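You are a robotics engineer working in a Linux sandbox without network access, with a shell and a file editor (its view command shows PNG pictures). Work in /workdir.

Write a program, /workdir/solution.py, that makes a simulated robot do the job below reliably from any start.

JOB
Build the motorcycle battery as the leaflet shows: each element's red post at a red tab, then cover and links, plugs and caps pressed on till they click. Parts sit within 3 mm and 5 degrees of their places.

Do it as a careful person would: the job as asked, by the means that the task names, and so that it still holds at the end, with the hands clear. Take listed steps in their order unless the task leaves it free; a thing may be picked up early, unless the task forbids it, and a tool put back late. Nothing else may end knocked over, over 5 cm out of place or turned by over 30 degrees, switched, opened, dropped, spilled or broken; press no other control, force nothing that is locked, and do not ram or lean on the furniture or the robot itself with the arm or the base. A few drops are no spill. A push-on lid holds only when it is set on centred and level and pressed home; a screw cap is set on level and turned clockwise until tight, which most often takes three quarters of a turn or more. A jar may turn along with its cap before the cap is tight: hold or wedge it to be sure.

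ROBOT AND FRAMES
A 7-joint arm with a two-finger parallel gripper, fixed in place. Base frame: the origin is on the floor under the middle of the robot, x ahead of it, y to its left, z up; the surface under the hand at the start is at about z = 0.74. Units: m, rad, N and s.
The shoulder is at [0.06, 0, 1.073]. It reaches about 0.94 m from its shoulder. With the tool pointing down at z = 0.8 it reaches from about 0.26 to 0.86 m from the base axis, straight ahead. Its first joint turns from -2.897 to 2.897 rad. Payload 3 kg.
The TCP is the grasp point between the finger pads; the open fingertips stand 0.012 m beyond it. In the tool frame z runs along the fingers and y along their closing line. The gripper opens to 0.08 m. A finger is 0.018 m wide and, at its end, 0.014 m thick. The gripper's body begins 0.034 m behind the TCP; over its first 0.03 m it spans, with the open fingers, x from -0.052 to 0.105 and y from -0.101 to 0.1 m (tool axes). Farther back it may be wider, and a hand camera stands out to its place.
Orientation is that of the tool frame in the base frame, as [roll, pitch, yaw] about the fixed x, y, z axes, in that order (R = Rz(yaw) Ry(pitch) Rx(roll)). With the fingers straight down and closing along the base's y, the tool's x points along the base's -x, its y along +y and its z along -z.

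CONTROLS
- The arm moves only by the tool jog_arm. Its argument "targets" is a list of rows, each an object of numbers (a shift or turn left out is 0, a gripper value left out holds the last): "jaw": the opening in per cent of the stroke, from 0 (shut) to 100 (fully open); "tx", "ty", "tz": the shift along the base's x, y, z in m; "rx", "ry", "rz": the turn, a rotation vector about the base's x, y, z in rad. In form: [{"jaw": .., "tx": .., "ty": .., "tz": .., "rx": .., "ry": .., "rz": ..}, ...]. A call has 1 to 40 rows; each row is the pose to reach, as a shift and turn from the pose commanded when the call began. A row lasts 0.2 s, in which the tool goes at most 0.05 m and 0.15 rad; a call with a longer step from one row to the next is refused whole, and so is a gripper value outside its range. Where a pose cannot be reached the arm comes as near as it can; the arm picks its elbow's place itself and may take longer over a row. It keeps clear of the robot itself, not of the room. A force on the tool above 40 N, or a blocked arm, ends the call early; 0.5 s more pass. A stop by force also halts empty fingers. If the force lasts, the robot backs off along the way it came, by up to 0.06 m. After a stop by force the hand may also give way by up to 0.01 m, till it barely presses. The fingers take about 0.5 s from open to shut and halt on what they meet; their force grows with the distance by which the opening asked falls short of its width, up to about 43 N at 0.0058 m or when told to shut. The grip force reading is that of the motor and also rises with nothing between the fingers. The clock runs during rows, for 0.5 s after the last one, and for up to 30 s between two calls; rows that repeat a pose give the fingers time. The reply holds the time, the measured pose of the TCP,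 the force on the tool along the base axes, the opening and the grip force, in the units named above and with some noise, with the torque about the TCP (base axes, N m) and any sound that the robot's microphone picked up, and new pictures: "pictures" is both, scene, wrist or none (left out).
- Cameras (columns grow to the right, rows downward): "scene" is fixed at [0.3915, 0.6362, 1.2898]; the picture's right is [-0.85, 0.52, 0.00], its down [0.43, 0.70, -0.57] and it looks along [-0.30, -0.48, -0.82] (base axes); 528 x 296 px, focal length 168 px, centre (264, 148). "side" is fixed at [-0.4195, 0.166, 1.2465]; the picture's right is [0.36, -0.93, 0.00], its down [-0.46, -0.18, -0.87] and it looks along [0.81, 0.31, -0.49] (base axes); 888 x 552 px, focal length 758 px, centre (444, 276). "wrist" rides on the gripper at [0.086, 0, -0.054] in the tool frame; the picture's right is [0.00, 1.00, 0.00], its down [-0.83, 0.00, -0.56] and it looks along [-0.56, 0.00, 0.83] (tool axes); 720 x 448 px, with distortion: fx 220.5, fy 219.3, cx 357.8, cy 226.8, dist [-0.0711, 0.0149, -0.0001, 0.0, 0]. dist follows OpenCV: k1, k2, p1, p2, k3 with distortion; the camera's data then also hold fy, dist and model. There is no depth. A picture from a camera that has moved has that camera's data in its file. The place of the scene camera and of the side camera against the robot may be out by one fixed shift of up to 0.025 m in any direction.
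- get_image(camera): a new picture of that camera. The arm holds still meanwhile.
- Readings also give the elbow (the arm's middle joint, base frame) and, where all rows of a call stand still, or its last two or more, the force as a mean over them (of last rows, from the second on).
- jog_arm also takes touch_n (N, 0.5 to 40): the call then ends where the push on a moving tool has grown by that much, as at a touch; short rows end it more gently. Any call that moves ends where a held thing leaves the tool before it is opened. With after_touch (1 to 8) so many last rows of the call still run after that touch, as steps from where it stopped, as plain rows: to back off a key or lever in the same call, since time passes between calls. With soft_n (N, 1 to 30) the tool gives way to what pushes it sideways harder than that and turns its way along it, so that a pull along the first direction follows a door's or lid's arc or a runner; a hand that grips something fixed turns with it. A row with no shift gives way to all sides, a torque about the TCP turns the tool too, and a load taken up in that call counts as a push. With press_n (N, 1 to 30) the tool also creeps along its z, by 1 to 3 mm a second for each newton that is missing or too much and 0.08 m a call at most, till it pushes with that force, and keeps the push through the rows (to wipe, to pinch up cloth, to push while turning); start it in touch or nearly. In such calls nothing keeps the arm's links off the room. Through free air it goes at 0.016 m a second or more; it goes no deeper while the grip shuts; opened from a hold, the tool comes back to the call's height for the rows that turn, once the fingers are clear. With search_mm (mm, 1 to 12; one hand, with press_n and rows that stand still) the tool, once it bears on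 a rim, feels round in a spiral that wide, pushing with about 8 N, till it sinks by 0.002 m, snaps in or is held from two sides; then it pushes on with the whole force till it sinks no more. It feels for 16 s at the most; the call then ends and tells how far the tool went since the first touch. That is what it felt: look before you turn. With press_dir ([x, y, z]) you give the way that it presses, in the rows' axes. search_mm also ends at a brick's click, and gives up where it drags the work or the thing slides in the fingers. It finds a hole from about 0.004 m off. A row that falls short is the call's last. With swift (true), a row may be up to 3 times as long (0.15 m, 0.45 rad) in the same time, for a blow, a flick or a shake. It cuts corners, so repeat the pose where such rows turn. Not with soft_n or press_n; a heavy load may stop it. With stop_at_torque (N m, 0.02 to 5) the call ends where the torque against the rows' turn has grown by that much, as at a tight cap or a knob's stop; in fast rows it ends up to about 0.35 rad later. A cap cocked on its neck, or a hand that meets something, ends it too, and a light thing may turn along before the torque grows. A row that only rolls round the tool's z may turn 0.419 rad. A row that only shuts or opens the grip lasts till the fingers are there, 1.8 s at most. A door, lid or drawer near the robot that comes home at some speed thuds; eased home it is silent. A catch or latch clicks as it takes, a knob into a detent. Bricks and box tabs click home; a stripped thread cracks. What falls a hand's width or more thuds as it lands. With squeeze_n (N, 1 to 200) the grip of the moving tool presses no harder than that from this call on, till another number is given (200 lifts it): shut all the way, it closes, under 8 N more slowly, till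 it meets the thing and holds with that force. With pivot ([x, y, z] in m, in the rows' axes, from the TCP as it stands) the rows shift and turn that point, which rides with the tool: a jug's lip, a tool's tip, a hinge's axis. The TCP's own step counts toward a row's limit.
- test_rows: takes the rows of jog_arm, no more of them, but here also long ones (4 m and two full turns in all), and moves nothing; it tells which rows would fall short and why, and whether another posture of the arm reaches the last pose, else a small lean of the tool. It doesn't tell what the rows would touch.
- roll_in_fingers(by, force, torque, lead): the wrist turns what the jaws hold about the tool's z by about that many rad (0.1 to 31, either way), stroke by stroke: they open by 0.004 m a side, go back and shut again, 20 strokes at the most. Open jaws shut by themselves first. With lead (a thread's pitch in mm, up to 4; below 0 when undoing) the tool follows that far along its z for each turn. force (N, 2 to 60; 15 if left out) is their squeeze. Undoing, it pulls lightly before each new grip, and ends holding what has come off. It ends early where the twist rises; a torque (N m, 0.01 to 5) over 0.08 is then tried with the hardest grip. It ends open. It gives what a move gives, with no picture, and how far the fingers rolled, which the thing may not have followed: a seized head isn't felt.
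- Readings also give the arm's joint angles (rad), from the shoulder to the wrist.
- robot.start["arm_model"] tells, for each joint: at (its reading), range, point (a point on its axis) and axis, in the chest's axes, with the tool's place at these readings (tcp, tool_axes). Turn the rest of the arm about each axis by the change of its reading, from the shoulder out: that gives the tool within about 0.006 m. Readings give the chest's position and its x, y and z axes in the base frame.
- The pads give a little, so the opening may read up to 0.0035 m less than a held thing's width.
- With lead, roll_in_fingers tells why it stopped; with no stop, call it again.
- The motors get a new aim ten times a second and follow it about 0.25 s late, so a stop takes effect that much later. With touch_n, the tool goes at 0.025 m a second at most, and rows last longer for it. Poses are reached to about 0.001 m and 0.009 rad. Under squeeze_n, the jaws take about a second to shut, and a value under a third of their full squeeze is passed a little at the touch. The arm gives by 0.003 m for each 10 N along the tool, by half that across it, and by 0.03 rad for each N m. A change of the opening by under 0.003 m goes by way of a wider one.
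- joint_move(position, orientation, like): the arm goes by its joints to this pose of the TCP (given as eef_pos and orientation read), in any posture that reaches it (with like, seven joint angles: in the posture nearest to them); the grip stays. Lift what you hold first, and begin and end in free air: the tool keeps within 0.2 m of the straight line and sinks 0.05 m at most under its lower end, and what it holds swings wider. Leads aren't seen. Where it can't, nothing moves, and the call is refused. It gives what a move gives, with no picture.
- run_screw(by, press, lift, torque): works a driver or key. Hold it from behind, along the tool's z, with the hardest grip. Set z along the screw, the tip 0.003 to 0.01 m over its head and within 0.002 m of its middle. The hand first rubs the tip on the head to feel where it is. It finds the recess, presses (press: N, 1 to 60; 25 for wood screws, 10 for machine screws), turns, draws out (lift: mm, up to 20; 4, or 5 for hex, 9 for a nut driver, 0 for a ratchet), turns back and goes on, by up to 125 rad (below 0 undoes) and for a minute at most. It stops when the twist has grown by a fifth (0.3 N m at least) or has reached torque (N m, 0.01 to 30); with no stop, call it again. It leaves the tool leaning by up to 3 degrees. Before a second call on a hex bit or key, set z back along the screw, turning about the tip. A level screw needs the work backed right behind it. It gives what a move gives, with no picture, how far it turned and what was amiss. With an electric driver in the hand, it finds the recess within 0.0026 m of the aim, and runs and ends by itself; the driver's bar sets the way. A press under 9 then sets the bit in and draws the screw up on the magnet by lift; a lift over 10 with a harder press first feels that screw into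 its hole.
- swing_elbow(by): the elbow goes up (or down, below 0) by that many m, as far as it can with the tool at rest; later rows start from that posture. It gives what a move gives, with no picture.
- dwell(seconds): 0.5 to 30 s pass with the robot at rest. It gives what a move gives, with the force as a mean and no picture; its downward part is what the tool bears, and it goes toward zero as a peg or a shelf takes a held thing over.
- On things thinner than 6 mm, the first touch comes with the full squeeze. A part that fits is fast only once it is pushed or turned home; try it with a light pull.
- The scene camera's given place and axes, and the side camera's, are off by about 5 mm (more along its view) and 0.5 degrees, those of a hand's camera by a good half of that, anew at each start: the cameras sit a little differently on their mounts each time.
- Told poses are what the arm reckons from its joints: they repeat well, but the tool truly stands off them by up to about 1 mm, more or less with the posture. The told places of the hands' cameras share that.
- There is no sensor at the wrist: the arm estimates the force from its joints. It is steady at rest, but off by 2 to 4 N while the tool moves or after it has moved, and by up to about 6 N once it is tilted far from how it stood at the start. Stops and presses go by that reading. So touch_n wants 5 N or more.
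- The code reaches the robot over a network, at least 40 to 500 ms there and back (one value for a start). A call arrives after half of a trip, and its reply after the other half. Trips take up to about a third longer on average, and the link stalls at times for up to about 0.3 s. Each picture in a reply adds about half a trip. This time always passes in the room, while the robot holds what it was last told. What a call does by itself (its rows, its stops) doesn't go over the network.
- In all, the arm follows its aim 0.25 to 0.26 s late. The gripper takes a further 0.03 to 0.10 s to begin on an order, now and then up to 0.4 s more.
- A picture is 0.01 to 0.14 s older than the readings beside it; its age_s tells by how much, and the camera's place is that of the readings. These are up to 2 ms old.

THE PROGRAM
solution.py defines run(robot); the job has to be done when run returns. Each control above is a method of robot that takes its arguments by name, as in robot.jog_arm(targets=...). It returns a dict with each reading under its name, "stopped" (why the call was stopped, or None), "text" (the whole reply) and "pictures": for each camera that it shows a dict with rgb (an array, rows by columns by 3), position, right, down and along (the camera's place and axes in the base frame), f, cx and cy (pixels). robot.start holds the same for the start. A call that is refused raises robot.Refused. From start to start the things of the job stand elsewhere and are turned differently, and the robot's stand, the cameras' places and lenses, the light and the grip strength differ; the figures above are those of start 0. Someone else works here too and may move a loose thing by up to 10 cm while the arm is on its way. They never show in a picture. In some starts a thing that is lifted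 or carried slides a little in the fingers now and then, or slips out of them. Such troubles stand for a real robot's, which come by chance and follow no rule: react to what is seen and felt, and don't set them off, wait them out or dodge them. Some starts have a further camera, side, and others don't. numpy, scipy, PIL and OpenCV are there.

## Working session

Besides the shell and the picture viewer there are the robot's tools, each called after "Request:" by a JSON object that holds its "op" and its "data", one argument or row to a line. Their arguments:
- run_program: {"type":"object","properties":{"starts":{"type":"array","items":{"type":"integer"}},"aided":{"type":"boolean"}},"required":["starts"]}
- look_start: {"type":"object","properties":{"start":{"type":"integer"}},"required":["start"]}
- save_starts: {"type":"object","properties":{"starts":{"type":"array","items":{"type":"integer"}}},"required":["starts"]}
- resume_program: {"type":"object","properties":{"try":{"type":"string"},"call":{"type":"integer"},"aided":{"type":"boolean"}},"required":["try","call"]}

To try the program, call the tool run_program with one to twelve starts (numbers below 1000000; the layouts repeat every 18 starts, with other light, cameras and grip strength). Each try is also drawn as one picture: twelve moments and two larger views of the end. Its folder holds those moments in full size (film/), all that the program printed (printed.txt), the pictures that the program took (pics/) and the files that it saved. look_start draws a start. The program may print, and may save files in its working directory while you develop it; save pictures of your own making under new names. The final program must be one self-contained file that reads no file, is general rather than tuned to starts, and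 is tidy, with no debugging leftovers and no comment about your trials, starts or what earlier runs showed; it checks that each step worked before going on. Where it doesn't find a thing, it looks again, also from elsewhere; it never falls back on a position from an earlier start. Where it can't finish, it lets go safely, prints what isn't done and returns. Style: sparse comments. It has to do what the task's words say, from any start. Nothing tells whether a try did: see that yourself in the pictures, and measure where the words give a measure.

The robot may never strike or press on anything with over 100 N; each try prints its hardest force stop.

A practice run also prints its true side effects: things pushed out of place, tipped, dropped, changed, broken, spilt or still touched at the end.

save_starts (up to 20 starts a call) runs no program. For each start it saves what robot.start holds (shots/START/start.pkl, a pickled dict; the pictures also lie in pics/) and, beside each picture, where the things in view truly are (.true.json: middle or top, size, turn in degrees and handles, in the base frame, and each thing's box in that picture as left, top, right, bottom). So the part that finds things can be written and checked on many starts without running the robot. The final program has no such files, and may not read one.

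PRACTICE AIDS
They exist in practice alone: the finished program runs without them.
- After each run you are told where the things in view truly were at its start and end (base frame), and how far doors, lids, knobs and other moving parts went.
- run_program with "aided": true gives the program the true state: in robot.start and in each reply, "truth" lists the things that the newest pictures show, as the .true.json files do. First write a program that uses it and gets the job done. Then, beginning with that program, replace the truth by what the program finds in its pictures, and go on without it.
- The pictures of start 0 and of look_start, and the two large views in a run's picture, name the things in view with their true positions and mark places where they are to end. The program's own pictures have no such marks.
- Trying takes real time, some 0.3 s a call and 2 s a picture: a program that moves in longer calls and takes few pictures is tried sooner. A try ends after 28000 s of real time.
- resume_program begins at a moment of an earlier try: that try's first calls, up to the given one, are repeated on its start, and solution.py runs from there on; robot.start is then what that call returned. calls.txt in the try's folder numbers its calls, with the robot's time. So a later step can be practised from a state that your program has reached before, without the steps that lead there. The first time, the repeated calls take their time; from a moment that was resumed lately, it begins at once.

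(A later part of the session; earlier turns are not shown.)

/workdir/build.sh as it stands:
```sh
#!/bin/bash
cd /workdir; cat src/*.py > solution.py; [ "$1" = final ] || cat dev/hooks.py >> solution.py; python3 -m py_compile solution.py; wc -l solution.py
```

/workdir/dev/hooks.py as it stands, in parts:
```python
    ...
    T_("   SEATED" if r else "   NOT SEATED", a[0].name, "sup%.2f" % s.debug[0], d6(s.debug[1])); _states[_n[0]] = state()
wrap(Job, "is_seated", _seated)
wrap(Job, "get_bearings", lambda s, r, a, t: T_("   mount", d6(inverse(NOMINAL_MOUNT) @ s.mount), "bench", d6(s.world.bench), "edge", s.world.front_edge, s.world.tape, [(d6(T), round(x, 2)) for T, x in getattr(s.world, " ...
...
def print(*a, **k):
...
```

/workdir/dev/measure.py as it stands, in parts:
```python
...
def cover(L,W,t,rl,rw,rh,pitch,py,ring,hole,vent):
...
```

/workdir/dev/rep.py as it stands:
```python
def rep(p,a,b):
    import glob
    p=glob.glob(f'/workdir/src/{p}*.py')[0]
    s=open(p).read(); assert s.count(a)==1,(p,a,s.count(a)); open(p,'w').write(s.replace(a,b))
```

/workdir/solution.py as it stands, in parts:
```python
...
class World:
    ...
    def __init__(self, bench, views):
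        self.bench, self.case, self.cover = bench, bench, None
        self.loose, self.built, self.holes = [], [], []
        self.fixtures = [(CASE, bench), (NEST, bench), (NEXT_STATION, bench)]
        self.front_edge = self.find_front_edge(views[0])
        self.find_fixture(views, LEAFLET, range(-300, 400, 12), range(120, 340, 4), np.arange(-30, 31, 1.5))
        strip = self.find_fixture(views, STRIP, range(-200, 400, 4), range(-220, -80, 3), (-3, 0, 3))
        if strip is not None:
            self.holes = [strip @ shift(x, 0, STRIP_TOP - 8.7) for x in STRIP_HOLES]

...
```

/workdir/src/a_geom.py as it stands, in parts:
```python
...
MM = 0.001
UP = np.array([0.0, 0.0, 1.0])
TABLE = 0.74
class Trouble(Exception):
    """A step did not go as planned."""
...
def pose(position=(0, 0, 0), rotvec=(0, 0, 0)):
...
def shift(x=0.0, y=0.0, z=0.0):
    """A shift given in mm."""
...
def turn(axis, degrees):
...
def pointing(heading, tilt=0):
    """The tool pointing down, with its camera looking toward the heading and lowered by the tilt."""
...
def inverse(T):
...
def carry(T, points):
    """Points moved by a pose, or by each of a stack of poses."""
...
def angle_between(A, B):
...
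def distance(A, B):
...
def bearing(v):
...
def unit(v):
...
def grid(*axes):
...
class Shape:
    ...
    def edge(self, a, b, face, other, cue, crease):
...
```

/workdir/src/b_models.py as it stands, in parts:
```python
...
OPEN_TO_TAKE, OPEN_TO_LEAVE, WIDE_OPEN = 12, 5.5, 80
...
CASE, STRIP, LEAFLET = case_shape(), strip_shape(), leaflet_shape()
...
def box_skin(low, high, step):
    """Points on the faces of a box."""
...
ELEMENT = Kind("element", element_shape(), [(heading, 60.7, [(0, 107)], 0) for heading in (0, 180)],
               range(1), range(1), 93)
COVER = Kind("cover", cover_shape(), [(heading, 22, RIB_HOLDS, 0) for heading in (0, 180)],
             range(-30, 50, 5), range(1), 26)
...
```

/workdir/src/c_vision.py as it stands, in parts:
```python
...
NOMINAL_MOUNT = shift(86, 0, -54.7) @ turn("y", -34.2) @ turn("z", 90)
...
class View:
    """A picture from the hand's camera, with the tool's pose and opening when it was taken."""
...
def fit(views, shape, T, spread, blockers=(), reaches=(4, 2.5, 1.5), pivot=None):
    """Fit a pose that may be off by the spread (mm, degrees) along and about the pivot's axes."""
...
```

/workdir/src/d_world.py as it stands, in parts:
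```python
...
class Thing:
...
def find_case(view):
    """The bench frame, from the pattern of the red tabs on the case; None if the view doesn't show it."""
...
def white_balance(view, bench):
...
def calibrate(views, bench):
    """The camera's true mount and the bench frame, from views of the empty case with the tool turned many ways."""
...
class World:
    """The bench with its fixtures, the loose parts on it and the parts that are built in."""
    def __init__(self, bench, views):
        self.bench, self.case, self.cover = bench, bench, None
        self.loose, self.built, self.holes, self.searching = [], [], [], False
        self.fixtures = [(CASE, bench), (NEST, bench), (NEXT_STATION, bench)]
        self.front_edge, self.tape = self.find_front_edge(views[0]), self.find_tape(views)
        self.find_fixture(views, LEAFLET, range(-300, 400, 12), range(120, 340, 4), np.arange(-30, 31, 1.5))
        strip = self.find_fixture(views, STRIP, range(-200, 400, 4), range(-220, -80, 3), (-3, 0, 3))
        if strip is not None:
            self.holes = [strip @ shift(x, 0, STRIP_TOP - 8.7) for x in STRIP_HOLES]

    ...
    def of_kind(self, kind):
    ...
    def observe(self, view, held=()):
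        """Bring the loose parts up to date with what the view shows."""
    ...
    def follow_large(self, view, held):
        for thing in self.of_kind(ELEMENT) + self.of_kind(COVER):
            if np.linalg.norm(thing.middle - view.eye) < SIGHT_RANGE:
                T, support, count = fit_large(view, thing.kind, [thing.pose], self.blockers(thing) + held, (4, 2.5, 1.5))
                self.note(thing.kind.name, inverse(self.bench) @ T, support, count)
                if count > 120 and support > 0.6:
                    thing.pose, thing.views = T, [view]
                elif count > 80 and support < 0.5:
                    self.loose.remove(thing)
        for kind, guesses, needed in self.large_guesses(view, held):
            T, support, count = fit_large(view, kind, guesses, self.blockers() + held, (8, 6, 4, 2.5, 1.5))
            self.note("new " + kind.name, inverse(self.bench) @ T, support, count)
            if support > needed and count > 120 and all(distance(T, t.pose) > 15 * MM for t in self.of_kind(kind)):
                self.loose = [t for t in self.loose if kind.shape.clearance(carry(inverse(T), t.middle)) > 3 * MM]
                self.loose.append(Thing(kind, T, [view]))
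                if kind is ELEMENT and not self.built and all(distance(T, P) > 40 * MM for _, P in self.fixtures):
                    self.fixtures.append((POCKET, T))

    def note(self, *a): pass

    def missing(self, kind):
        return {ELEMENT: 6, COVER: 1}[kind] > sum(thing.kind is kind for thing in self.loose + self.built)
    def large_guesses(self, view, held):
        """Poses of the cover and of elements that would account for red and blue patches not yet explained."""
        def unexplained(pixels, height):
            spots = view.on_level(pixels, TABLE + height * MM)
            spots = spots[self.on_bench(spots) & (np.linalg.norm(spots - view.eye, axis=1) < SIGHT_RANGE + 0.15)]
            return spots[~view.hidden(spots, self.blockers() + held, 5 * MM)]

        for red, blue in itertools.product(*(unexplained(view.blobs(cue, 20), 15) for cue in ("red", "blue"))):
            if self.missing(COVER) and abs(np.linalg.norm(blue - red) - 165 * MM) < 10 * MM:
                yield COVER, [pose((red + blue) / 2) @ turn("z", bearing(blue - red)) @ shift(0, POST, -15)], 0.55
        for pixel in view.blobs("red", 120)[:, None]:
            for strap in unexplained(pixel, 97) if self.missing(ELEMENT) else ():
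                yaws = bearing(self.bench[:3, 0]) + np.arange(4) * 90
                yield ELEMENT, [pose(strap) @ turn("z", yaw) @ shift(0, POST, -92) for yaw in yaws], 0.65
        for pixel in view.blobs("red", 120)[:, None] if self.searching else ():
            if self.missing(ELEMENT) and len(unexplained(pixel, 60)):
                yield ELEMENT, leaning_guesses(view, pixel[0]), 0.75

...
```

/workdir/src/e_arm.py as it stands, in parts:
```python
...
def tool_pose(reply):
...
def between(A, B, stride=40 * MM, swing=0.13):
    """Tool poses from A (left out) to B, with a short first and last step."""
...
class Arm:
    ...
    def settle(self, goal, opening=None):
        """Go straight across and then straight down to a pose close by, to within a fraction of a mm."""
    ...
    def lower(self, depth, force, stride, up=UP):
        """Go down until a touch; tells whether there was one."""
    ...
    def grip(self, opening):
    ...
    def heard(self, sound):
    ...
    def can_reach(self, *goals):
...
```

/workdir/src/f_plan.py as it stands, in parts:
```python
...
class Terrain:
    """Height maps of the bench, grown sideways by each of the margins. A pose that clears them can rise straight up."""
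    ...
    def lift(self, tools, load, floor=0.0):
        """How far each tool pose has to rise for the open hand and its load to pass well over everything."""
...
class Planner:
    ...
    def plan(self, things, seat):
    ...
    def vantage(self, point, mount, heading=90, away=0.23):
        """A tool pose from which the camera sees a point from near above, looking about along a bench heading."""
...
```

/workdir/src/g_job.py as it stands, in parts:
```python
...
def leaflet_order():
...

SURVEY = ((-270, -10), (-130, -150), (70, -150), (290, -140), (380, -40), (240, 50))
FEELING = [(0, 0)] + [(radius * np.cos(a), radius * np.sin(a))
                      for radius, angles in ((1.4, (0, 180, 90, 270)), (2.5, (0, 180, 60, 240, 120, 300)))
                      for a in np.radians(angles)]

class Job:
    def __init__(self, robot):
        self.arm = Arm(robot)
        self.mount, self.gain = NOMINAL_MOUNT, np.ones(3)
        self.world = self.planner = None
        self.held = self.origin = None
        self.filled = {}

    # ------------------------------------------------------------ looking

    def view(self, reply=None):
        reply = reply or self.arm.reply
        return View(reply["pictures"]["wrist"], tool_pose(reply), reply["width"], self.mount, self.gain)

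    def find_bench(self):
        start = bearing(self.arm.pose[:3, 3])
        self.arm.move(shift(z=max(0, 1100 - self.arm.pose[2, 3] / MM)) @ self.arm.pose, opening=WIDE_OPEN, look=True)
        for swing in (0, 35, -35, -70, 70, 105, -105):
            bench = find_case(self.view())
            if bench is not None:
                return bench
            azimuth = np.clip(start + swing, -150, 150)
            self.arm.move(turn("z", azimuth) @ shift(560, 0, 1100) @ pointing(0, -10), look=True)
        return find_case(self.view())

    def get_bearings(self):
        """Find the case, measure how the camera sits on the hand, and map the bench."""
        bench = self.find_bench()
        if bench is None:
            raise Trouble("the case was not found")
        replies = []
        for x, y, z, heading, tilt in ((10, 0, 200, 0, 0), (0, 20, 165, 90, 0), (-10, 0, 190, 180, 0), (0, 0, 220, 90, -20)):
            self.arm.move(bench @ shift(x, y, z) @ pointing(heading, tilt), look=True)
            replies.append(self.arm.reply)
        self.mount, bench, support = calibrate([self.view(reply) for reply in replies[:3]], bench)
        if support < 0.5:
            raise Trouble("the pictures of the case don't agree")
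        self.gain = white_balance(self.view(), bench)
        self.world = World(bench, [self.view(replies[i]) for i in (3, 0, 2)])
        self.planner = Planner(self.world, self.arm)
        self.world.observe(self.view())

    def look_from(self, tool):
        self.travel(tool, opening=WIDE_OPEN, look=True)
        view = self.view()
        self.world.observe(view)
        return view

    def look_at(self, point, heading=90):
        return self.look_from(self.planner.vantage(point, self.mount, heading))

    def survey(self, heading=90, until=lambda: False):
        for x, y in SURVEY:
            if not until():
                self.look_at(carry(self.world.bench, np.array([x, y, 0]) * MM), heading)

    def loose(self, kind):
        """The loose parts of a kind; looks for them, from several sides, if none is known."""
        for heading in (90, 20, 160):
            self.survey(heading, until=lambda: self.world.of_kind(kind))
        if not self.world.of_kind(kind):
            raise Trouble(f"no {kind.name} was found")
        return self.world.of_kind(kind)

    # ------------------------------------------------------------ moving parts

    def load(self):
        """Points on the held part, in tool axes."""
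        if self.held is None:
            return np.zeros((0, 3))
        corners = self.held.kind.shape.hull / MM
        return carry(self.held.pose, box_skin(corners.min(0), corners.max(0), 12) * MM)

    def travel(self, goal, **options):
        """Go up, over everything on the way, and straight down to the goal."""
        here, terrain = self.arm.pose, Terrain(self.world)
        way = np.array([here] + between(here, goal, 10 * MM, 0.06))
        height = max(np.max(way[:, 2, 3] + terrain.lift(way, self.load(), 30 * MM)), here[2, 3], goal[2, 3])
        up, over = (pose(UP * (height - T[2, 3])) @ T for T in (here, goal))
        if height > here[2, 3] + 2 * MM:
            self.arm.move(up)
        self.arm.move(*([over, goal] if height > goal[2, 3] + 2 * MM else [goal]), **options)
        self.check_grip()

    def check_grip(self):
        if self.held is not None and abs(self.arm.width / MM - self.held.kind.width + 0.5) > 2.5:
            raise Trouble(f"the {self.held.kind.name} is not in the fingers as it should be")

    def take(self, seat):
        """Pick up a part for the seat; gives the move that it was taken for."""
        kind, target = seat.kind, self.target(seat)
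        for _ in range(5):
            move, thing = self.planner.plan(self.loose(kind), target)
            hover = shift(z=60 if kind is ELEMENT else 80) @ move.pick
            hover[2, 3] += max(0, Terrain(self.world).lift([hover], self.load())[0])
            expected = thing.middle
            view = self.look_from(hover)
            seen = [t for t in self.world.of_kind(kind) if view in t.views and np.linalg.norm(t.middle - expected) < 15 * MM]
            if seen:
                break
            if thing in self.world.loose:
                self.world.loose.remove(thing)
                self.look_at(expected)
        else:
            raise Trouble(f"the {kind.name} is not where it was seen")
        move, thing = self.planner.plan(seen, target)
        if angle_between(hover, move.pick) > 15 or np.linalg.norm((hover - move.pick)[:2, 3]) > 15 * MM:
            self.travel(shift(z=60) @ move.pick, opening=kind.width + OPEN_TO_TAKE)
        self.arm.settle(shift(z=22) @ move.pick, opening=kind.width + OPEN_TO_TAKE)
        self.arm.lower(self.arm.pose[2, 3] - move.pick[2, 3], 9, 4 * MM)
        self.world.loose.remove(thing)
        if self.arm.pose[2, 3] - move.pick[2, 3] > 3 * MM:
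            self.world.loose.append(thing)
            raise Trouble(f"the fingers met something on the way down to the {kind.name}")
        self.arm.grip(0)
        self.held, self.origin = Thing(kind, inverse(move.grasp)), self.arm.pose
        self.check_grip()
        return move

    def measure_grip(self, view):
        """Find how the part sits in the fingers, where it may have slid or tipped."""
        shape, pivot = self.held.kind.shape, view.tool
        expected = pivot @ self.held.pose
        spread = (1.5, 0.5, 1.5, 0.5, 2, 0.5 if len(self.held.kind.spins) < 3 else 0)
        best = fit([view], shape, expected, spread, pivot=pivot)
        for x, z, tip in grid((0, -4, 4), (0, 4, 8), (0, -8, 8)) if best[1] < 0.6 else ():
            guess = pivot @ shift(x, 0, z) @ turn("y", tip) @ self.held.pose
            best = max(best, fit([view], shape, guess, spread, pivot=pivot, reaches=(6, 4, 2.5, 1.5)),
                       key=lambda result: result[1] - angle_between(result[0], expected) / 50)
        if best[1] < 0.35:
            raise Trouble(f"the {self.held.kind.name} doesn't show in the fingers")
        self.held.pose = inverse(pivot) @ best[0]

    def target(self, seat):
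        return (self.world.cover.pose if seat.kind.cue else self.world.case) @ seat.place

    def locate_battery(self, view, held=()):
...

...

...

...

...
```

```bash
cd /workdir && python3 - <<'E'
import sys,re; sys.path.insert(0,'dev')
from rep import rep
rep('d_','''        self.loose, self.built, self.holes, self.searching = [], [], [], False
''','''        self.loose, self.built, self.holes = [], [], []
''')
rep('d_''','''[:, None] if self.searching else ():''','''[:, None]:''')
rep('d_','''                self.note(thing.kind.name, inverse(self.bench) @ T, support, count)
''','')
rep('d_','''            self.note("new " + kind.name, inverse(self.bench) @ T, support, count)
''','')
rep('d_','''    def note(self, *a): pass

''','')
rep('d_','''                if count > 120 and support > 0.6:''','''                if count > 100 and support > 0.6:''')
s=open('src/g_job.py').read()
i=s.index('class Job:')
s=s[:i]+'''class Job:
    def __init__(self, robot):
        self.arm = Arm(robot)
        self.mount, self.gain = NOMINAL_MOUNT, np.ones(3)
        self.world = self.planner = None
        self.held = self.origin = self.width = None
        self.filled = {}

    # ------------------------------------------------------------ looking

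    def view(self, reply=None):
        reply = reply or self.arm.reply
        return View(reply["pictures"]["wrist"], tool_pose(reply), reply["width"], self.mount, self.gain)

    def find_bench(self):
        """Look round for the case, and end over it with all of it in view."""
        arm, start = self.arm, bearing(self.arm.pose[:3, 3])
        lookouts = [turn("z", np.clip(start + swing, -150, 150)) @ shift(520, 0, 1100) @ pointing(0, -10)
                    for swing in (0, -35, 35, -70, 70, -105, 105)]
        for lookout in [shift(z=max(0, 1100 - arm.pose[2, 3] / MM)) @ arm.pose] + lookouts:
            arm.move(pose(UP * max(0, lookout[2, 3] - arm.pose[2, 3])) @ arm.pose, lookout, opening=WIDE_OPEN, look=True)
            bench = find_case(self.view())
            for _ in range(3):
                if bench is None or not arm.can_reach(bench @ OVER_CASE[0]):
                    break
                arm.move(bench @ OVER_CASE[0], look=True)
                guess, bench = bench, find_case(self.view())
                if bench is not None and distance(guess, bench) < 20 * MM:
                    return bench
        raise Trouble("the case was not found")

    def get_bearings(self):
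        """Find the case, measure how the camera sits on the hand, and map the bench."""
        bench, replies = self.find_bench(), [self.arm.reply]
        for tool in OVER_CASE[1:]:
            self.arm.move(bench @ tool, look=True)
            replies.append(self.arm.reply)
        self.mount, bench, support = calibrate([self.view(reply) for reply in replies[1:]], bench)
        if support < 0.5:
            raise Trouble("the pictures of the case don't agree")
        self.gain = white_balance(self.view(replies[0]), bench)
        views = [self.view(replies[i]) for i in (0, 1, 3)]
        self.world = World(bench, views)
        self.planner = Planner(self.world, self.arm)
        self.world.observe(views[0])

    def look_from(self, tool):
        self.travel(tool, opening=WIDE_OPEN, look=True)
        view = self.view()
        self.world.observe(view)
        return view

    def look_at(self, point, heading=90):
        return self.look_from(self.planner.vantage(point, self.mount, heading))

    def survey(self, heading=90, until=lambda: False):
        for x, y in SURVEY:
            if not until():
                self.look_at(carry(self.world.bench, np.array([x, y, 0]) * MM), heading)

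    def loose(self, kind):
        """The loose parts of a kind; looks for them, from several sides, if none is known."""
        for heading in (90, 20, 160):
            self.survey(heading, until=lambda: self.world.of_kind(kind))
        if not self.world.of_kind(kind):
            raise Trouble(f"no {kind.name} was found")
        return self.world.of_kind(kind)

    # ------------------------------------------------------------ moving parts

    def load(self):
        """Points on the held part, in tool axes."""
        if self.held is None:
            return np.zeros((0, 3))
        corners = self.held.kind.shape.hull / MM
        return carry(self.held.pose, box_skin(corners.min(0), corners.max(0), 12) * MM)

    def travel(self, goal, **options):
        """Go up, over everything on the way, and straight down to the goal."""
        here, terrain = self.arm.pose, Terrain(self.world)
        way = np.array([here] + between(here, goal, 10 * MM, 0.06))
        floor = 130 if self.held is None and self.world.missing(ELEMENT) else 30
        height = max(np.max(way[:, 2, 3] + terrain.lift(way, self.load(), floor * MM)), here[2, 3], goal[2, 3])
        up, over = (pose(UP * (height - T[2, 3])) @ T for T in (here, goal))
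        if height > here[2, 3] + 2 * MM:
            self.arm.move(up)
        self.arm.move(*([over, goal] if height > goal[2, 3] + 2 * MM else [goal]), **options)

    def has_grip(self):
        return abs(self.arm.width / MM + 0.5 - self.width) < 2.5

    def sight(self, seat):
        """Go over a part that suits the seat and find it afresh from there."""
        kind, target = seat.kind, self.target(seat)
        for _ in range(6):
            move, thing = self.planner.plan(self.loose(kind), target)
            hover = shift(z=60 if kind is ELEMENT else 80) @ move.pick
            hover[2, 3] += max(0, Terrain(self.world).lift([hover], self.load())[0])
            expected = thing.middle
            view = self.look_from(hover)
            seen = [other for other in self.world.of_kind(kind)
                    if view in other.views and np.linalg.norm(other.middle - expected) < 15 * MM]
            if seen:
                return self.planner.plan(seen, target)
            if thing in self.world.loose:
                self.world.loose.remove(thing)
            self.look_at(expected)
        raise Trouble(f"the {kind.name} is not where it was seen")

    def take(self, seat):
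        """Pick up a part for the seat; gives the move that it was taken for."""
        arm = self.arm
        move, thing = self.sight(seat)
        self.width = move.width
        # The way in is as upright as the pads allow.
        up = unit(UP - move.pick[:3, 1] * move.pick[2, 1])
        up /= up[2]
        start = pose(22 * MM * up) @ move.pick
        if angle_between(arm.pose, start) > 15 or np.linalg.norm((arm.pose - start)[:2, 3]) > 15 * MM:
            self.travel(shift(z=38) @ start, opening=move.width + OPEN_TO_TAKE)
        arm.settle(start, opening=move.width + OPEN_TO_TAKE)
        arm.lower(arm.pose[2, 3] - move.pick[2, 3], 9, 4 * MM, up)
        if arm.pose[2, 3] - move.pick[2, 3] > 3 * MM:
            raise Trouble(f"the fingers met something on the way down to the {seat.kind.name}")
        arm.grip(0)
        if not self.has_grip():
            arm.grip(move.width + OPEN_TO_TAKE)
            raise Trouble(f"the fingers didn't close on the {seat.kind.name} as they should")
        self.world.loose.remove(thing)
        self.held, self.origin = Thing(seat.kind, inverse(move.grasp)), thing.pose
        return move

    def measure_grip(self, view):
        """Find how the part sits in the fingers, where it may have slid or tipped."""
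        shape, pivot = self.held.kind.shape, view.tool
        expected = pivot @ self.held.pose
        spread = (1.5, 0.5, 1.5, 0.5, 2, 0.5 if len(self.held.kind.spins) < 3 else 0)
        best = fit([view], shape, expected, spread, pivot=pivot)
        for x, z, tip in grid((0, -4, 4), (0, 4, 8), (0, -8, 8)) if best[1] < 0.6 else ():
            guess = pivot @ shift(x, 0, z) @ turn("y", tip) @ self.held.pose
            best = max(best, fit([view], shape, guess, spread, pivot=pivot, reaches=(6, 4, 2.5, 1.5)),
                       key=lambda result: result[1] - angle_between(result[0], expected) / 50)
        if best[1] < 0.35 or not self.has_grip():
            raise Trouble(f"the {self.held.kind.name} is not in the fingers as it should be")
        self.held.pose = inverse(pivot) @ best[0]

    def target(self, seat):
        return (self.world.cover.pose if seat.kind.cue else self.world.case) @ seat.place

    def locate_battery(self, view, held=()):
        """Measure the case, or the cover once it is on, anew from this posture of the arm."""
        world = self.world
        shape, T = world.cover.body if world.cover else (CASE, world.case)
        blockers = [thing.body for thing in world.built + world.loose if thing is not world.cover] + list(held)
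        T, support, count = fit([view], shape, T, (1.5, 1.5, 1, 0, 0, 0.5), blockers)
        if support > 0.45 and count > 60:
            if world.cover:
                world.cover.pose = T
            else:
                world.case = T

    def take_aim(self, seat, seated):
        """The tool pose that seats the held part, from one picture of both the part and its place.

        seated is the pose that the part is to have, seen from its seat.
        """
        kind = seat.kind
        goal = self.target(seat) @ seated @ inverse(self.held.pose)
        ahead = unit(-goal[:3, 0] * [1, 1, 0]) * {ELEMENT: 45, COVER: 110}.get(kind, 0) * MM
        sighting = pose(ahead + UP * (kind.entry + 20) * MM) @ goal
        sighting[2, 3] += max(0, Terrain(self.world).lift([sighting], self.load())[0])
        self.travel(sighting, look=True)
        view = self.view()
        self.measure_grip(view)
        self.locate_battery(view, [(kind.shape, view.tool @ self.held.pose)])
        return self.target(seat) @ seated @ inverse(self.held.pose)

    def set_in(self, seat, move):
        """Lower the held part into its seat, feeling round for it if it lands on an edge."""
        kind, arm = seat.kind, self.arm
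        seated = inverse(self.target(seat)) @ move.place @ self.held.pose
        stride = {ELEMENT: 5, COVER: 2.5}.get(kind, 1.5) * MM
        for x, y in FEELING:
            goal = self.take_aim(seat, seated)
            aside = unit(goal[:3, 0] * [1, 1, 0]) * x + unit(goal[:3, 1] * [1, 1, 0]) * y
            above = pose((aside + UP * (kind.entry + 4)) * MM) @ goal
            arm.settle(above)
            touched = arm.lower(arm.pose[2, 3] - goal[2, 3] + 9 * MM, 8, stride)
            if not self.has_grip():
                raise Trouble(f"the {kind.name} left the fingers")
            if touched and arm.pose[2, 3] - goal[2, 3] < 3 * MM and (not kind.clicks or self.press_home()):
                return
            arm.move(pose(UP * (above[2, 3] - arm.pose[2, 3])) @ arm.pose, stride=15 * MM)
        raise Trouble(f"{seat.name} doesn't go into its place")

    def press_home(self):
        for force in (8, 14, 22):
            if not self.arm.heard("snap"):
                self.arm.lower(18 * MM, force, 1 * MM)
        return self.arm.heard("snap")

    def let_go(self):
        thing, self.held = Thing(self.held.kind, self.arm.pose @ self.held.pose), None
        self.arm.grip(max(self.width, self.arm.width / MM) + OPEN_TO_LEAVE)
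        self.arm.move(shift(z=30) @ self.arm.pose, stride=20 * MM)
        return thing

    def set_down(self, resting, measure=True):
        """Stand or lay the held part on the table."""
        self.travel(shift(z=60) @ resting @ inverse(self.held.pose), look=measure)
        if measure:
            self.measure_grip(self.view())
        self.arm.settle(shift(z=16) @ resting @ inverse(self.held.pose))
        self.arm.lower(24 * MM, 6, 1.5 * MM)
        thing = self.let_go()
        self.world.loose.append(thing)
        self.look_at(thing.middle)

    def shows_seated(self, seat, thing):
        """Whether the newest picture shows the part in its place."""
        view = self.view()
        self.locate_battery(view, [thing.body])
        blockers = [(CASE, self.world.case)] * (seat.kind is ELEMENT)
        blockers += [other.body for other in self.world.built if other.kind is not COVER and other is not thing]
        spread = (2, 2, 0, 0, 0, 2) if len(seat.kind.spins) < 3 else (2, 2, 0, 0, 0, 0)
        T, support, _ = fit([view], seat.kind.shape, self.target(seat), spread, blockers)
        self.debug = support, inverse(self.target(seat)) @ T
        if support > 0.45 and distance(T, self.target(seat)) < 3 * MM:
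            thing.pose = T
            return True
        return False

    def fill(self, seat):
        for _ in range(5):
            move = self.take(seat)
            if move.final:
                break
            self.set_down(move.place @ self.held.pose)
        else:
            raise Trouble(f"the {seat.kind.name} could not be stood up")
        self.set_in(seat, move)
        thing = self.let_go()
        self.arm.move(shift(z=55) @ self.arm.pose, opening=WIDE_OPEN, look=True)
        seen = self.shows_seated(seat, thing)
        self.world.built.append(thing)
        if seat.kind is COVER:
            self.world.cover = thing
        for heading in (20, 160):
            if not seen:
                self.look_at(thing.middle, heading)
                seen = self.shows_seated(seat, thing)
        self.filled[seat] = seen

    def press_loosened(self):
        """If a cap or plug was heard to come loose, press on each until all have clicked again."""
        arm, pressed = self.arm, [thing for thing in self.world.built if thing.kind.clicks]
        for thing in sorted(pressed, key=lambda thing: distance(thing.pose, arm.pose)):
            if arm.clicked < len(pressed):
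                top = thing.pose @ shift(z=thing.kind.shape.hull[:, 2].max() / MM + 12)
                above = pose(top[:3, 3] + 8 * MM * UP) @ pointing(bearing(self.world.bench[:3, 1]))
                self.travel(shift(z=25) @ above, opening=0)
                arm.settle(above)
                self.press_home()
                arm.move(shift(z=40) @ arm.pose)
        return arm.clicked >= len(pressed)

    def recover(self):
        """Put down what is held, and look for what was dropped or missed."""
        world, held = self.world, self.held
        if held is not None and self.arm.width > 5 * MM:
            self.set_down(self.origin, measure=False)
            return
        spot = np.r_[self.arm.pose[:2, 3], TABLE + 0.06 * (held is not None and held.kind is ELEMENT)]
        known = held and len(world.of_kind(held.kind))
        self.held = None
        for heading in (90, 160, 20):
            self.look_at(spot, heading)
            if held is None or len(world.of_kind(held.kind)) > known:
                break

    def build(self, seats):
        self.get_bearings()
        self.survey()
        for seat in seats:
            for attempt in range(7):
                try:
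                    if attempt:
                        self.recover()
                    self.fill(seat)
                    break
                except Trouble as trouble:
                    print(f"{seat.name}: {trouble}")
            else:
                raise Trouble(f"{seat.name} could not be set in")
        if not self.press_loosened():
            print("a cap or plug has come loose")


def run(robot):
    job, seats = Job(robot), leaflet_order()
    try:
        job.build(seats)
    except Trouble as trouble:
        print(f"stopped: {trouble}")
    missing = [seat.name for seat in seats if not job.filled.get(seat)]
    print(f"not done: {', '.join(missing)}" if missing else "the battery is built")
'''
s=s.replace('''SURVEY = (''','''OVER_CASE = [shift(x, y, z) @ pointing(heading, tilt) for x, y, z, heading, tilt in
             ((0, 0, 220, 90, -20), (10, 0, 200, 0, 0), (0, 20, 165, 90, 0), (-10, 0, 190, 180, 0))]
SURVEY = (''')
open('src/g_job.py','w').write(s)
s=open('dev/hooks.py').read().replace('"is_seated"','"shows_seated"'); open('dev/hooks.py','w').write(s)
E
./build.sh
```

```text
1609 solution.py
```

Request:
{"op": "run_program", "data": {
  "starts": [1,2,3,4,6,12]
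}}

```text
start 1: the program ran to its end; ended at 706 s after 398 calls; force stops 0; side effects: none; picture: runs/011_start1/film.png
truly, at the start (base frame, m): cell element middle [0.269, 0.354, 0.801], turned -45.0 degrees; cell element middle [0.318, 0.304, 0.801], turned -45.0 degrees; cell element middle [0.368, 0.255, 0.801], turned -45.0 degrees; cell element middle [0.361, 0.445, 0.801], turned -45.0 degrees; cell element middle [0.41, 0.396, 0.801], turned -45.0 degrees; cell element middle [0.46, 0.346, 0.801], turned -45.0 degrees; motorcycle battery cover middle [0.822, 0.06, 0.753], turned -51.0 degrees; cell link middle [0.646, 0.038, 0.751], turned 44.0 degrees; cell link middle [0.673, -0.005, 0.751], turned 55.0 degrees; cell link middle [0.742, -0.052, 0.751], turned -107.0 degrees; cell link middle [0.667, -0.138, 0.751], turned 53.0 degrees; cell link middle [0.847, -0.162, 0.751], turned 124.0 degrees; push-in vent plug middle [0.435, 0.111, 0.753], turned -80.0 degrees; push-in vent plug middle [0.428, 0.016, 0.753], turned -158.0 degrees; push-in vent plug middle [0.558, 0.03, 0.749], turned -45.0 degrees; push-in vent plug middle [0.487, -0.016, 0.753], turned -118.0 degrees
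truly, at the end (base frame, m): cell element middle [0.55, 0.179, 0.808], turned -45.0 degrees; cell element middle [0.597, 0.132, 0.808], turned -45.0 degrees; cell element middle [0.62, 0.108, 0.808], turned 134.0 degrees; cell element middle [0.504, 0.225, 0.808], turned -45.0 degrees; cell element middle [0.528, 0.201, 0.808], turned 135.0 degrees; cell element middle [0.574, 0.155, 0.808], turned 135.0 degrees; motorcycle battery cover middle [0.562, 0.166, 0.852], turned -45.0 degrees; cell link middle [0.567, 0.125, 0.865], turned -45.0 degrees; cell link middle [0.52, 0.171, 0.865], turned -45.0 degrees; cell link middle [0.535, 0.231, 0.865], turned -45.0 degrees; cell link middle [0.581, 0.185, 0.865], turned 135.0 degrees; cell link middle [0.627, 0.139, 0.865], turned 135.0 degrees; push-in vent plug middle [0.551, 0.178, 0.87], turned -135.0 degrees; push-in vent plug middle [0.574, 0.155, 0.87], turned -73.0 degrees; push-in vent plug middle [0.598, 0.131, 0.87], turned -61.0 degrees; push-in vent plug middle [0.504, 0.224, 0.87], turned -124.0 degrees
the battery is built
calls 398 real 855 s cpu 74

start 2: the program ran to its end; ended at 725 s after 417 calls; force stops 0; side effects: none; picture: runs/011_start2/film.png
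truly, at the start (base frame, m): cell element middle [0.269, 0.354, 0.801], turned -45.0 degrees; cell element middle [0.318, 0.304, 0.801], turned -45.0 degrees; cell element middle [0.368, 0.255, 0.801], turned -45.0 degrees; cell element middle [0.361, 0.446, 0.801], turned -45.0 degrees; cell element middle [0.41, 0.396, 0.801], turned -45.0 degrees; cell element middle [0.46, 0.347, 0.801], turned -45.0 degrees; motorcycle battery cover middle [0.849, 0.041, 0.753], turned -66.0 degrees; cell link middle [0.65, 0.01, 0.751], turned -154.0 degrees; cell link middle [0.704, -0.005, 0.751], turned 45.0 degrees; cell link middle [0.721, -0.058, 0.751], turned -106.0 degrees; cell link middle [0.741, -0.113, 0.751], turned 45.0 degrees; cell link middle [0.753, -0.179, 0.751], turned 94.0 degrees; push-in vent plug middle [0.399, 0.053, 0.753], turned 166.0 degrees; push-in vent plug middle [0.458, 0.016, 0.753], turned 55.0 degrees; push-in vent plug middle [0.485, -0.024, 0.753], turned -63.0 degrees; push-in vent plug middle [0.574, 0.012, 0.749], turned 135.0 degrees
truly, at the end (base frame, m): cell element middle [0.55, 0.179, 0.808], turned -45.0 degrees; cell element middle [0.597, 0.133, 0.808], turned -45.0 degrees; cell element middle [0.573, 0.156, 0.808], turned 135.0 degrees; cell element middle [0.503, 0.226, 0.808], turned -45.0 degrees; cell element middle [0.527, 0.201, 0.808], turned 134.0 degrees; cell element middle [0.62, 0.108, 0.808], turned 135.0 degrees; motorcycle battery cover middle [0.562, 0.166, 0.852], turned -45.0 degrees; cell link middle [0.567, 0.125, 0.865], turned -45.0 degrees; cell link middle [0.627, 0.139, 0.865], turned 135.0 degrees; cell link middle [0.58, 0.185, 0.865], turned -45.0 degrees; cell link middle [0.52,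 0.171, 0.865], turned 135.0 degrees; cell link middle [0.534, 0.232, 0.865], turned 135.0 degrees; push-in vent plug middle [0.574, 0.155, 0.87], turned -108.0 degrees; push-in vent plug middle [0.55, 0.178, 0.87], turned -10.0 degrees; push-in vent plug middle [0.527, 0.201, 0.87], turned -38.0 degrees; push-in vent plug middle [0.597, 0.131, 0.87], turned -16.0 degrees
the battery is built
calls 417 real 888 s cpu 77

start 3: the program ran to its end; ended at 700 s after 361 calls; force stops 0; side effects: none; picture: runs/011_start3/film.png
truly, at the start (base frame, m): cell element middle [-0.01, 0.49, 0.801], turned 0.0 degrees; cell element middle [0.06, 0.49, 0.801], turned 0.0 degrees; cell element middle [0.13, 0.49, 0.801], turned 0.0 degrees; cell element middle [-0.01, 0.62, 0.801], turned 0.0 degrees; cell element middle [0.06, 0.62, 0.801], turned 0.0 degrees; cell element middle [0.13, 0.62, 0.801], turned 0.0 degrees; motorcycle battery cover middle [0.579, 0.663, 0.753], turned 2.0 degrees; cell link middle [0.499, 0.518, 0.751], turned -167.0 degrees; cell link middle [0.569, 0.53, 0.751], turned 80.0 degrees; cell link middle [0.63, 0.506, 0.751], turned -94.0 degrees; cell link middle [0.702, 0.408, 0.751], turned -101.0 degrees; cell link middle [0.703, 0.509, 0.751], turned -108.0 degrees; push-in vent plug middle [0.303, 0.363, 0.753], turned 163.0 degrees; push-in vent plug middle [0.351, 0.374, 0.753], turned -93.0 degrees; push-in vent plug middle [0.429, 0.377, 0.753], turned -101.0 degrees; push-in vent plug middle [0.478, 0.43, 0.758], turned 0.0 degrees
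truly, at the end (base frame, m): cell element middle [0.247, 0.565, 0.808], turned 0.0 degrees; cell element middle [0.379, 0.565, 0.808], turned 0.0 degrees; cell element middle [0.346, 0.565, 0.808], turned -180.0 degrees; cell element middle [0.313, 0.565, 0.808], turned 0.0 degrees; cell element middle [0.281, 0.565, 0.808], turned 180.0 degrees; cell element middle [0.413, 0.565, 0.808], turned 180.0 degrees; motorcycle battery cover middle [0.33, 0.565, 0.852], turned 0.0 degrees; cell link middle [0.33, 0.591, 0.865], turned 180.0 degrees; cell link middle [0.297, 0.539, 0.865], turned -180.0 degrees; cell link middle [0.396, 0.592, 0.865], turned -2.0 degrees; cell link middle [0.264, 0.592, 0.865], turned -1.0 degrees; cell link middle [0.363, 0.54, 0.865], turned -1.0 degrees; push-in vent plug middle [0.281, 0.565, 0.87], turned -128.0 degrees; push-in vent plug middle [0.314, 0.565, 0.87], turned 176.0 degrees; push-in vent plug middle [0.248, 0.566, 0.87], turned -122.0 degrees; push-in vent plug middle [0.38, 0.565, 0.87], turned -90.0 degrees
link 1-2: the fingers didn't close on the link as they should
the battery is built
calls 361 real 827 s cpu 61

start 4: the program ran to its end; ended at 258 s after 129 calls; force stops 0; side effects: none; picture: runs/011_start4/film.png
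truly, at the start (base frame, m): cell element middle [0.375, 0.46, 0.801], turned -45.0 degrees; cell element middle [0.424, 0.41, 0.801], turned -45.0 degrees; cell element middle [0.474, 0.361, 0.801], turned -45.0 degrees; cell element middle [0.467, 0.552, 0.801], turned -45.0 degrees; cell element middle [0.516, 0.502, 0.801], turned -45.0 degrees; cell element middle [0.566, 0.453, 0.801], turned -45.0 degrees; motorcycle battery cover middle [0.919, 0.135, 0.753], turned -45.0 degrees; cell link middle [0.749, 0.111, 0.751], turned -12.0 degrees; cell link middle [0.802, 0.09, 0.751], turned 45.0 degrees; cell link middle [0.826, 0.033, 0.751], turned 45.0 degrees; cell link middle [0.868, -0.054, 0.751], turned 32.0 degrees; cell link middle [0.916, -0.086, 0.751], turned -66.0 degrees; push-in vent plug middle [0.6, 0.193, 0.753], turned 17.0 degrees; push-in vent plug middle [0.558, 0.113, 0.753], turned 172.0 degrees; push-in vent plug middle [0.645, 0.104, 0.758], turned -45.0 degrees; push-in vent plug middle [0.677, 0.073, 0.758], turned -45.0 degrees
truly, at the end (base frame, m): cell element middle [0.657, 0.285, 0.808], turned -45.0 degrees; cell element middle [0.703, 0.239, 0.808], turned -45.0 degrees; cell element middle [0.68, 0.261, 0.808], turned 135.0 degrees; cell element middle [0.61, 0.332, 0.808], turned -45.0 degrees; cell element middle [0.633, 0.308, 0.808], turned 135.0 degrees; cell element middle [0.726, 0.214, 0.808], turned 135.0 degrees; motorcycle battery cover middle [0.919, 0.135, 0.753], turned -45.0 degrees; cell link middle [0.749, 0.111, 0.751], turned -12.0 degrees; cell link middle [0.802, 0.09, 0.751], turned 45.0 degrees; cell link middle [0.826, 0.033, 0.751], turned 45.0 degrees; cell link middle [0.868, -0.054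, 0.751], turned 32.0 degrees; cell link middle [0.916, -0.086, 0.751], turned -66.0 degrees; push-in vent plug middle [0.6, 0.193, 0.753], turned 17.0 degrees; push-in vent plug middle [0.558, 0.113, 0.753], turned 172.0 degrees; push-in vent plug middle [0.645, 0.104, 0.758], turned -45.0 degrees; push-in vent plug middle [0.677, 0.073, 0.758], turned -45.0 degrees
cover: no way was found to bring the cover to its place
cover: no way was found to bring the cover to its place
cover: no way was found to bring the cover to its place
cover: no way was found to bring the cover to its place
cover: no way was found to bring the cover to its place
cover: no way was found to bring the cover to its place
cover: no way was found to bring the cover to its place
stopped: cover could not be set in
not done: cover, link 1-2, link 3-4, link 5-6, link 2-3, link 4-5, red cap, blue cap, plug 1, plug 6, plug 2, plug 3, plug 4, plug 5
calls 129 real 288 s cpu 42

start 6: the program ran to its end; ended at 379 s after 181 calls; force stops 0; side effects: bat element2 is still touched; picture: runs/011_start6/film.png
truly, at the start (base frame, m): cell element middle [-0.01, 0.49, 0.801], turned 0.0 degrees; cell element middle [0.06, 0.49, 0.801], turned 0.0 degrees; cell element middle [0.13, 0.49, 0.801], turned 0.0 degrees; cell element middle [-0.01, 0.62, 0.801], turned 0.0 degrees; cell element middle [0.06, 0.62, 0.801], turned 0.0 degrees; cell element middle [0.13, 0.62, 0.801], turned 0.0 degrees; motorcycle battery cover middle [0.612, 0.665, 0.753], turned -8.0 degrees; cell link middle [0.496, 0.536, 0.751], turned 95.0 degrees; cell link middle [0.552, 0.489, 0.751], turned -23.0 degrees; cell link middle [0.634, 0.54, 0.751], turned -36.0 degrees; cell link middle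 [0.7, 0.438, 0.751], turned 104.0 degrees; cell link middle [0.735, 0.524, 0.751], turned 54.0 degrees; push-in vent plug middle [0.291, 0.379, 0.753], turned -160.0 degrees; push-in vent plug middle [0.386, 0.398, 0.753], turned -26.0 degrees; push-in vent plug middle [0.377, 0.341, 0.753], turned -167.0 degrees; push-in vent plug middle [0.432, 0.368, 0.753], turned -135.0 degrees
truly, at the end (base frame, m): cell element middle [0.313, 0.567, 0.808], turned 0.0 degrees; cell element middle [0.281, 0.565, 0.808], turned -180.0 degrees; cell element middle [0.346, 0.566, 0.808], turned -180.0 degrees; cell element middle [0.248, 0.566, 0.808], turned 0.0 degrees; cell element middle [0.379, 0.566, 0.808], turned 0.0 degrees; cell element middle [0.412, 0.564, 0.808], turned 180.0 degrees; motorcycle battery cover middle [0.612, 0.665, 0.753], turned -8.0 degrees; cell link middle [0.496, 0.536, 0.751], turned 95.0 degrees; cell link middle [0.552, 0.489, 0.751], turned -23.0 degrees; cell link middle [0.634, 0.54, 0.751], turned -36.0 degrees; cell link middle [0.7, 0.438, 0.751], turned 104.0 degrees; cell link middle [0.735, 0.524, 0.751], turned 54.0 degrees; push-in vent plug middle [0.291, 0.379, 0.753], turned -160.0 degrees; push-in vent plug middle [0.386, 0.398, 0.753], turned -26.0 degrees; push-in vent plug middle [0.377, 0.341, 0.753], turned -167.0 degrees; push-in vent plug middle [0.432, 0.368, 0.753], turned -135.0 degrees
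cover: the arm stopped short: stopped in row 7: the arm was blocked (forearm on something outside); the commanded pose is now the measured one
cover: the arm stopped short: stopped in row 7: the arm was blocked (forearm on something outside); the commanded pose is now the measured one
cover: the arm stopped short: stopped in row 7: the arm was blocked (forearm on something outside); the commanded pose is now the measured one
cover: the arm stopped short: stopped in row 7: the arm was blocked (forearm on something outside); the commanded pose is now the measured one
cover: the arm stopped short: stopped in row 7: the arm was blocked (forearm on something outside); the commanded pose is now the measured one
cover: the arm stopped short: stopped in row 7: the arm was blocked (forearm on something outside); the commanded pose is now the measured one
cover: the arm stopped short: stopped in row 7: the arm was blocked (forearm on something outside); the commanded pose is now the measured one
stopped: cover could not be set in
not done: cover, link 1-2, link 3-4, link 5-6, link 2-3, link 4-5, red cap, blue cap, plug 1, plug 6, plug 2, plug 3, plug 4, plug 5
calls 181 real 388 s cpu 53

start 12: the program ran to its end; ended at 268 s after 130 calls; force stops 0; side effects: none; picture: runs/011_start12/film.png
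truly, at the start (base frame, m): cell element middle [-0.01, 0.54, 0.801], turned 0.0 degrees; cell element middle [0.06, 0.54, 0.801], turned 0.0 degrees; cell element middle [0.13, 0.54, 0.801], turned 0.0 degrees; cell element middle [-0.01, 0.67, 0.801], turned 0.0 degrees; cell element middle [0.06, 0.67, 0.801], turned 0.0 degrees; cell element middle [0.13, 0.67, 0.801], turned 0.0 degrees; motorcycle battery cover middle [0.583, 0.695, 0.753], turned 1.0 degrees; cell link middle [0.483, 0.548, 0.751], turned 71.0 degrees; cell link middle [0.555, 0.55, 0.751], turned 77.0 degrees; cell link middle [0.636, 0.5, 0.751], turned 96.0 degrees; cell link middle [0.636, 0.562, 0.751], turned 161.0 degrees; cell link middle [0.701, 0.483, 0.751], turned 38.0 degrees; push-in vent plug middle [0.287, 0.504, 0.753], turned 24.0 degrees; push-in vent plug middle [0.338, 0.431, 0.753], turned -78.0 degrees; push-in vent plug middle [0.421, 0.506, 0.753], turned -168.0 degrees; push-in vent plug middle [0.438, 0.451, 0.753], turned -60.0 degrees
truly, at the end (base frame, m): cell element middle [0.246, 0.615, 0.808], turned 0.0 degrees; cell element middle [0.38, 0.615, 0.808], turned 0.0 degrees; cell element middle [0.345, 0.615, 0.808], turned -180.0 degrees; cell element middle [0.313, 0.615, 0.808], turned 0.0 degrees; cell element middle [0.281, 0.615, 0.808], turned -180.0 degrees; cell element middle [0.412, 0.615, 0.808], turned 179.0 degrees; motorcycle battery cover middle [0.583, 0.695, 0.753], turned 1.0 degrees; cell link middle [0.483, 0.548, 0.751], turned 71.0 degrees; cell link middle [0.555, 0.55, 0.751], turned 77.0 degrees; cell link middle [0.636, 0.5, 0.751], turned 96.0 degrees; cell link middle [0.636, 0.562, 0.751], turned 161.0 degrees; cell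 link middle [0.701, 0.483, 0.751], turned 38.0 degrees; push-in vent plug middle [0.287, 0.504, 0.753], turned 24.0 degrees; push-in vent plug middle [0.338, 0.431, 0.753], turned -78.0 degrees; push-in vent plug middle [0.421, 0.506, 0.753], turned -168.0 degrees; push-in vent plug middle [0.438, 0.451, 0.753], turned -60.0 degrees
cover: no way was found to bring the cover to its place
cover: no way was found to bring the cover to its place
cover: no way was found to bring the cover to its place
cover: no way was found to bring the cover to its place
cover: no way was found to bring the cover to its place
cover: no way was found to bring the cover to its place
cover: no way was found to bring the cover to its place
stopped: cover could not be set in
not done: cover, link 1-2, link 3-4, link 5-6, link 2-3, link 4-5, red cap, blue cap, plug 1, plug 6, plug 2, plug 3, plug 4, plug 5
calls 130 real 286 s cpu 45
```

```bash
cd /workdir; for s in 4 12; do echo == $s; grep -B4 -m1 "no way" runs/011_start$s/trace.txt | cut -c1-250; done; echo == 6; grep -B9 -A3 -m1 "!!" runs/011_start6/trace.txt | cut -c1-200; echo == 3; grep -B9 -A12 -m1 "!!" runs/011_start3/trace.txt | cut -c1-200; grep "left the" runs/011_start*/trace.txt | cut -c1-200
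```

```text
== 4
116 t234/254 4  [ 80.8  -1.2 149.6] h-1 t1 w65.7 F [ 1.3 -0.5  0.4]  
117 t236/257 4 {'pictures': 'wrist'} [ 80.6  -1.  204.8] h-1 t1 w79.9 F [-0.1  0.9 -1. ]  
   battery [-0.1 -0.6  0.1  0.   0.   0. ]
   SEATED element 6 sup0.94 [-0.1  0.4  0.   0.   0.  -0. ]
!! cover: no way was found to bring the cover to its place
== 12
117 t242/251 4  [ 81.5   0.2 154.6] h-1 t1 w66.7 F [-1.8  1.4  2.4]  
118 t244/253 4 {'pictures': 'wrist'} [ 81.4   0.4 209.4] h-1 t1 w79.7 F [-2.3 -0.1  1.3]  
   battery [-0.5  0.2  0.2  0.   0.   0.2]
   SEATED element 6 sup0.93 [-0.6  0.9  0.   0.   0.  -0.2]
!! cover: no way was found to bring the cover to its place
== 6
120 t258/278 4  [ 81.7  -1.3 148.7] h-1 t1 w66.8 F [0.4 0.6 0.7]  
121 t260/280 4 {'pictures': 'wrist'} [ 81.1  -1.2 203.2] h-1 t1 w79.7 F [-0.8  0.3 -0.8]  
   battery [ 0.2 -0.1 -0.1  0.   0.   0. ]
   SEATED element 6 sup1.00 [0.6 1.  0.  0.  0.  0.3]
   plan cover [282.1  97.5  13. ] up1 cost18.9 pick [216.8 106.6  31. ] h-8 t40 place [-65.8  -0.2 129.9] h0 t40 True cpu0.5
124 t265/286 14 {'pictures': 'wrist'} [216.7 106.6 111.7] h-8 t40 w79.7 F [-1.4 -0.2  1.4]  
   saw [0, 1, 5, 6, 1, 1] cpu1.4
   plan cover [282.9  96.9  13. ] up1 cost18.9 pick [217.6 106.4  31. ] h-8 t40 place [-65.8  -0.2 129.9] h0 t40 True cpu0.3
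127 t269/291 7  [217.8 107.9  63.8] h-8 t40 w34.2 F [-1.7 -0.7  0.2] stopped in row 7: the arm was blocked (forearm on something outside); the commanded pose is now the measured one 
!! cover: the arm stopped short: stopped in row 7: the arm was blocked (forearm on something outside); the commanded pose is now the measured one
129 t271/292 4  [218.1 107.8 135.3] h-8 t40 w34.2 F [-1.  -2.1  0.5]  
130 t276/295 19 {'pictures': 'wrist'} [204.   53.1 135.8] h75 t5 w79.9 F [ 0.2  1.7 -1. ]  
   saw [0, 1, 5, 6, 1, 1] cpu0.9
== 3
   SEATED cover sup0.93 [ 0.1 -0.2  0.   0.   0.  -0.1]
   plan link [237.3 -33.6  11.5] up1 cost1.1 pick [237.3 -33.6  24.5] h80 t0 place [-66.   26.3 138.7] h-180 t0 True cpu1.2
135 t285/288 22 {'pictures': 'wrist'} [237.2 -33.4 103.9] h80 t-0 w79.4 F [ 0.   0.8 -0.8]  
   saw [0, 0, 5, 6, 1, 1] cpu1.4
   plan link [239.2 -32.8  11.5] up1 cost0.8 pick [239.2 -32.8  24.5] h80 t0 place [-66.   26.3 138.7] h-180 t0 True cpu0.2
138 t290/292 7  [239.  -32.5  47. ] h80 t0 w28.4 F [-1.1  1.1  1.5]  
139 t292/293 6 {'touch_n': 9} [239.9 -32.2  24.5] h80 t0 w28.4 F [1.8 1.5 1. ]  
140 t293/294 3  [239.8 -32.3  24.2] h80 t0 w0.0 F [1.7 1.2 1. ]  
141 t295/295 3  [239.9 -32.3  24.2] h80 t0 w28.9 F [1.1 1.  0.3]  
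!! link 1-2: the fingers didn't close on the link as they should
143 t297/297 5  [239.4 -32.5 135.5] h80 t0 w28.9 F [-1.2  1.  -1.1]  
144 t299/299 5 {'pictures': 'wrist'} [241.2 -62.7 135.9] h-270 t-5 w79.9 F [1.1 1.4 0.1]  
   saw [0, 0, 5, 6, 1, 1] cpu1.5
   plan link [ 373.4 -154.7   11.5] up1 cost1.3 pick [ 373.4 -154.7   26. ] h80 t5 place [-66.   26.3 140.2] h-180 t5 True cpu0.7
147 t305/306 10 {'pictures': 'wrist'} [ 373.6 -154.7  105.6] h80 t5 w79.9 F [ 0.2  0.2 -1.2]  
   saw [0, 0, 5, 6, 1, 1] cpu0.8
   plan link [ 373.6 -153.    11.5] up1 cost1.3 pick [ 373.6 -153.    26. ] h79 t5 place [-66.   26.3 140.2] h-180 t5 True cpu0.2
150 t308/309 7  [ 373.6 -153.2   47.8] h79 t5 w28.6 F [0.8 1.4 1.6]  
151 t310/311 6 {'touch_n': 9} [ 374.2 -153.    26.2] h79 t5 w28.6 F [0.4 0.5 0.5]  
152 t312/312 3  [ 374.1 -152.8   26.4] h79 t5 w16.5 F [0.2 1.4 0.4]  
153 t314/314 6  [ 373.7 -153.3  170.5] h79 t5 w16.5 F [ 0.5  0.9 -0.9]  
154 t318/319 17 {'pictures': 'wrist'} [-66.5  26.7 172.3] h-181 t5 w16.5 F [ 2.4  0.7 -1.9]  
```

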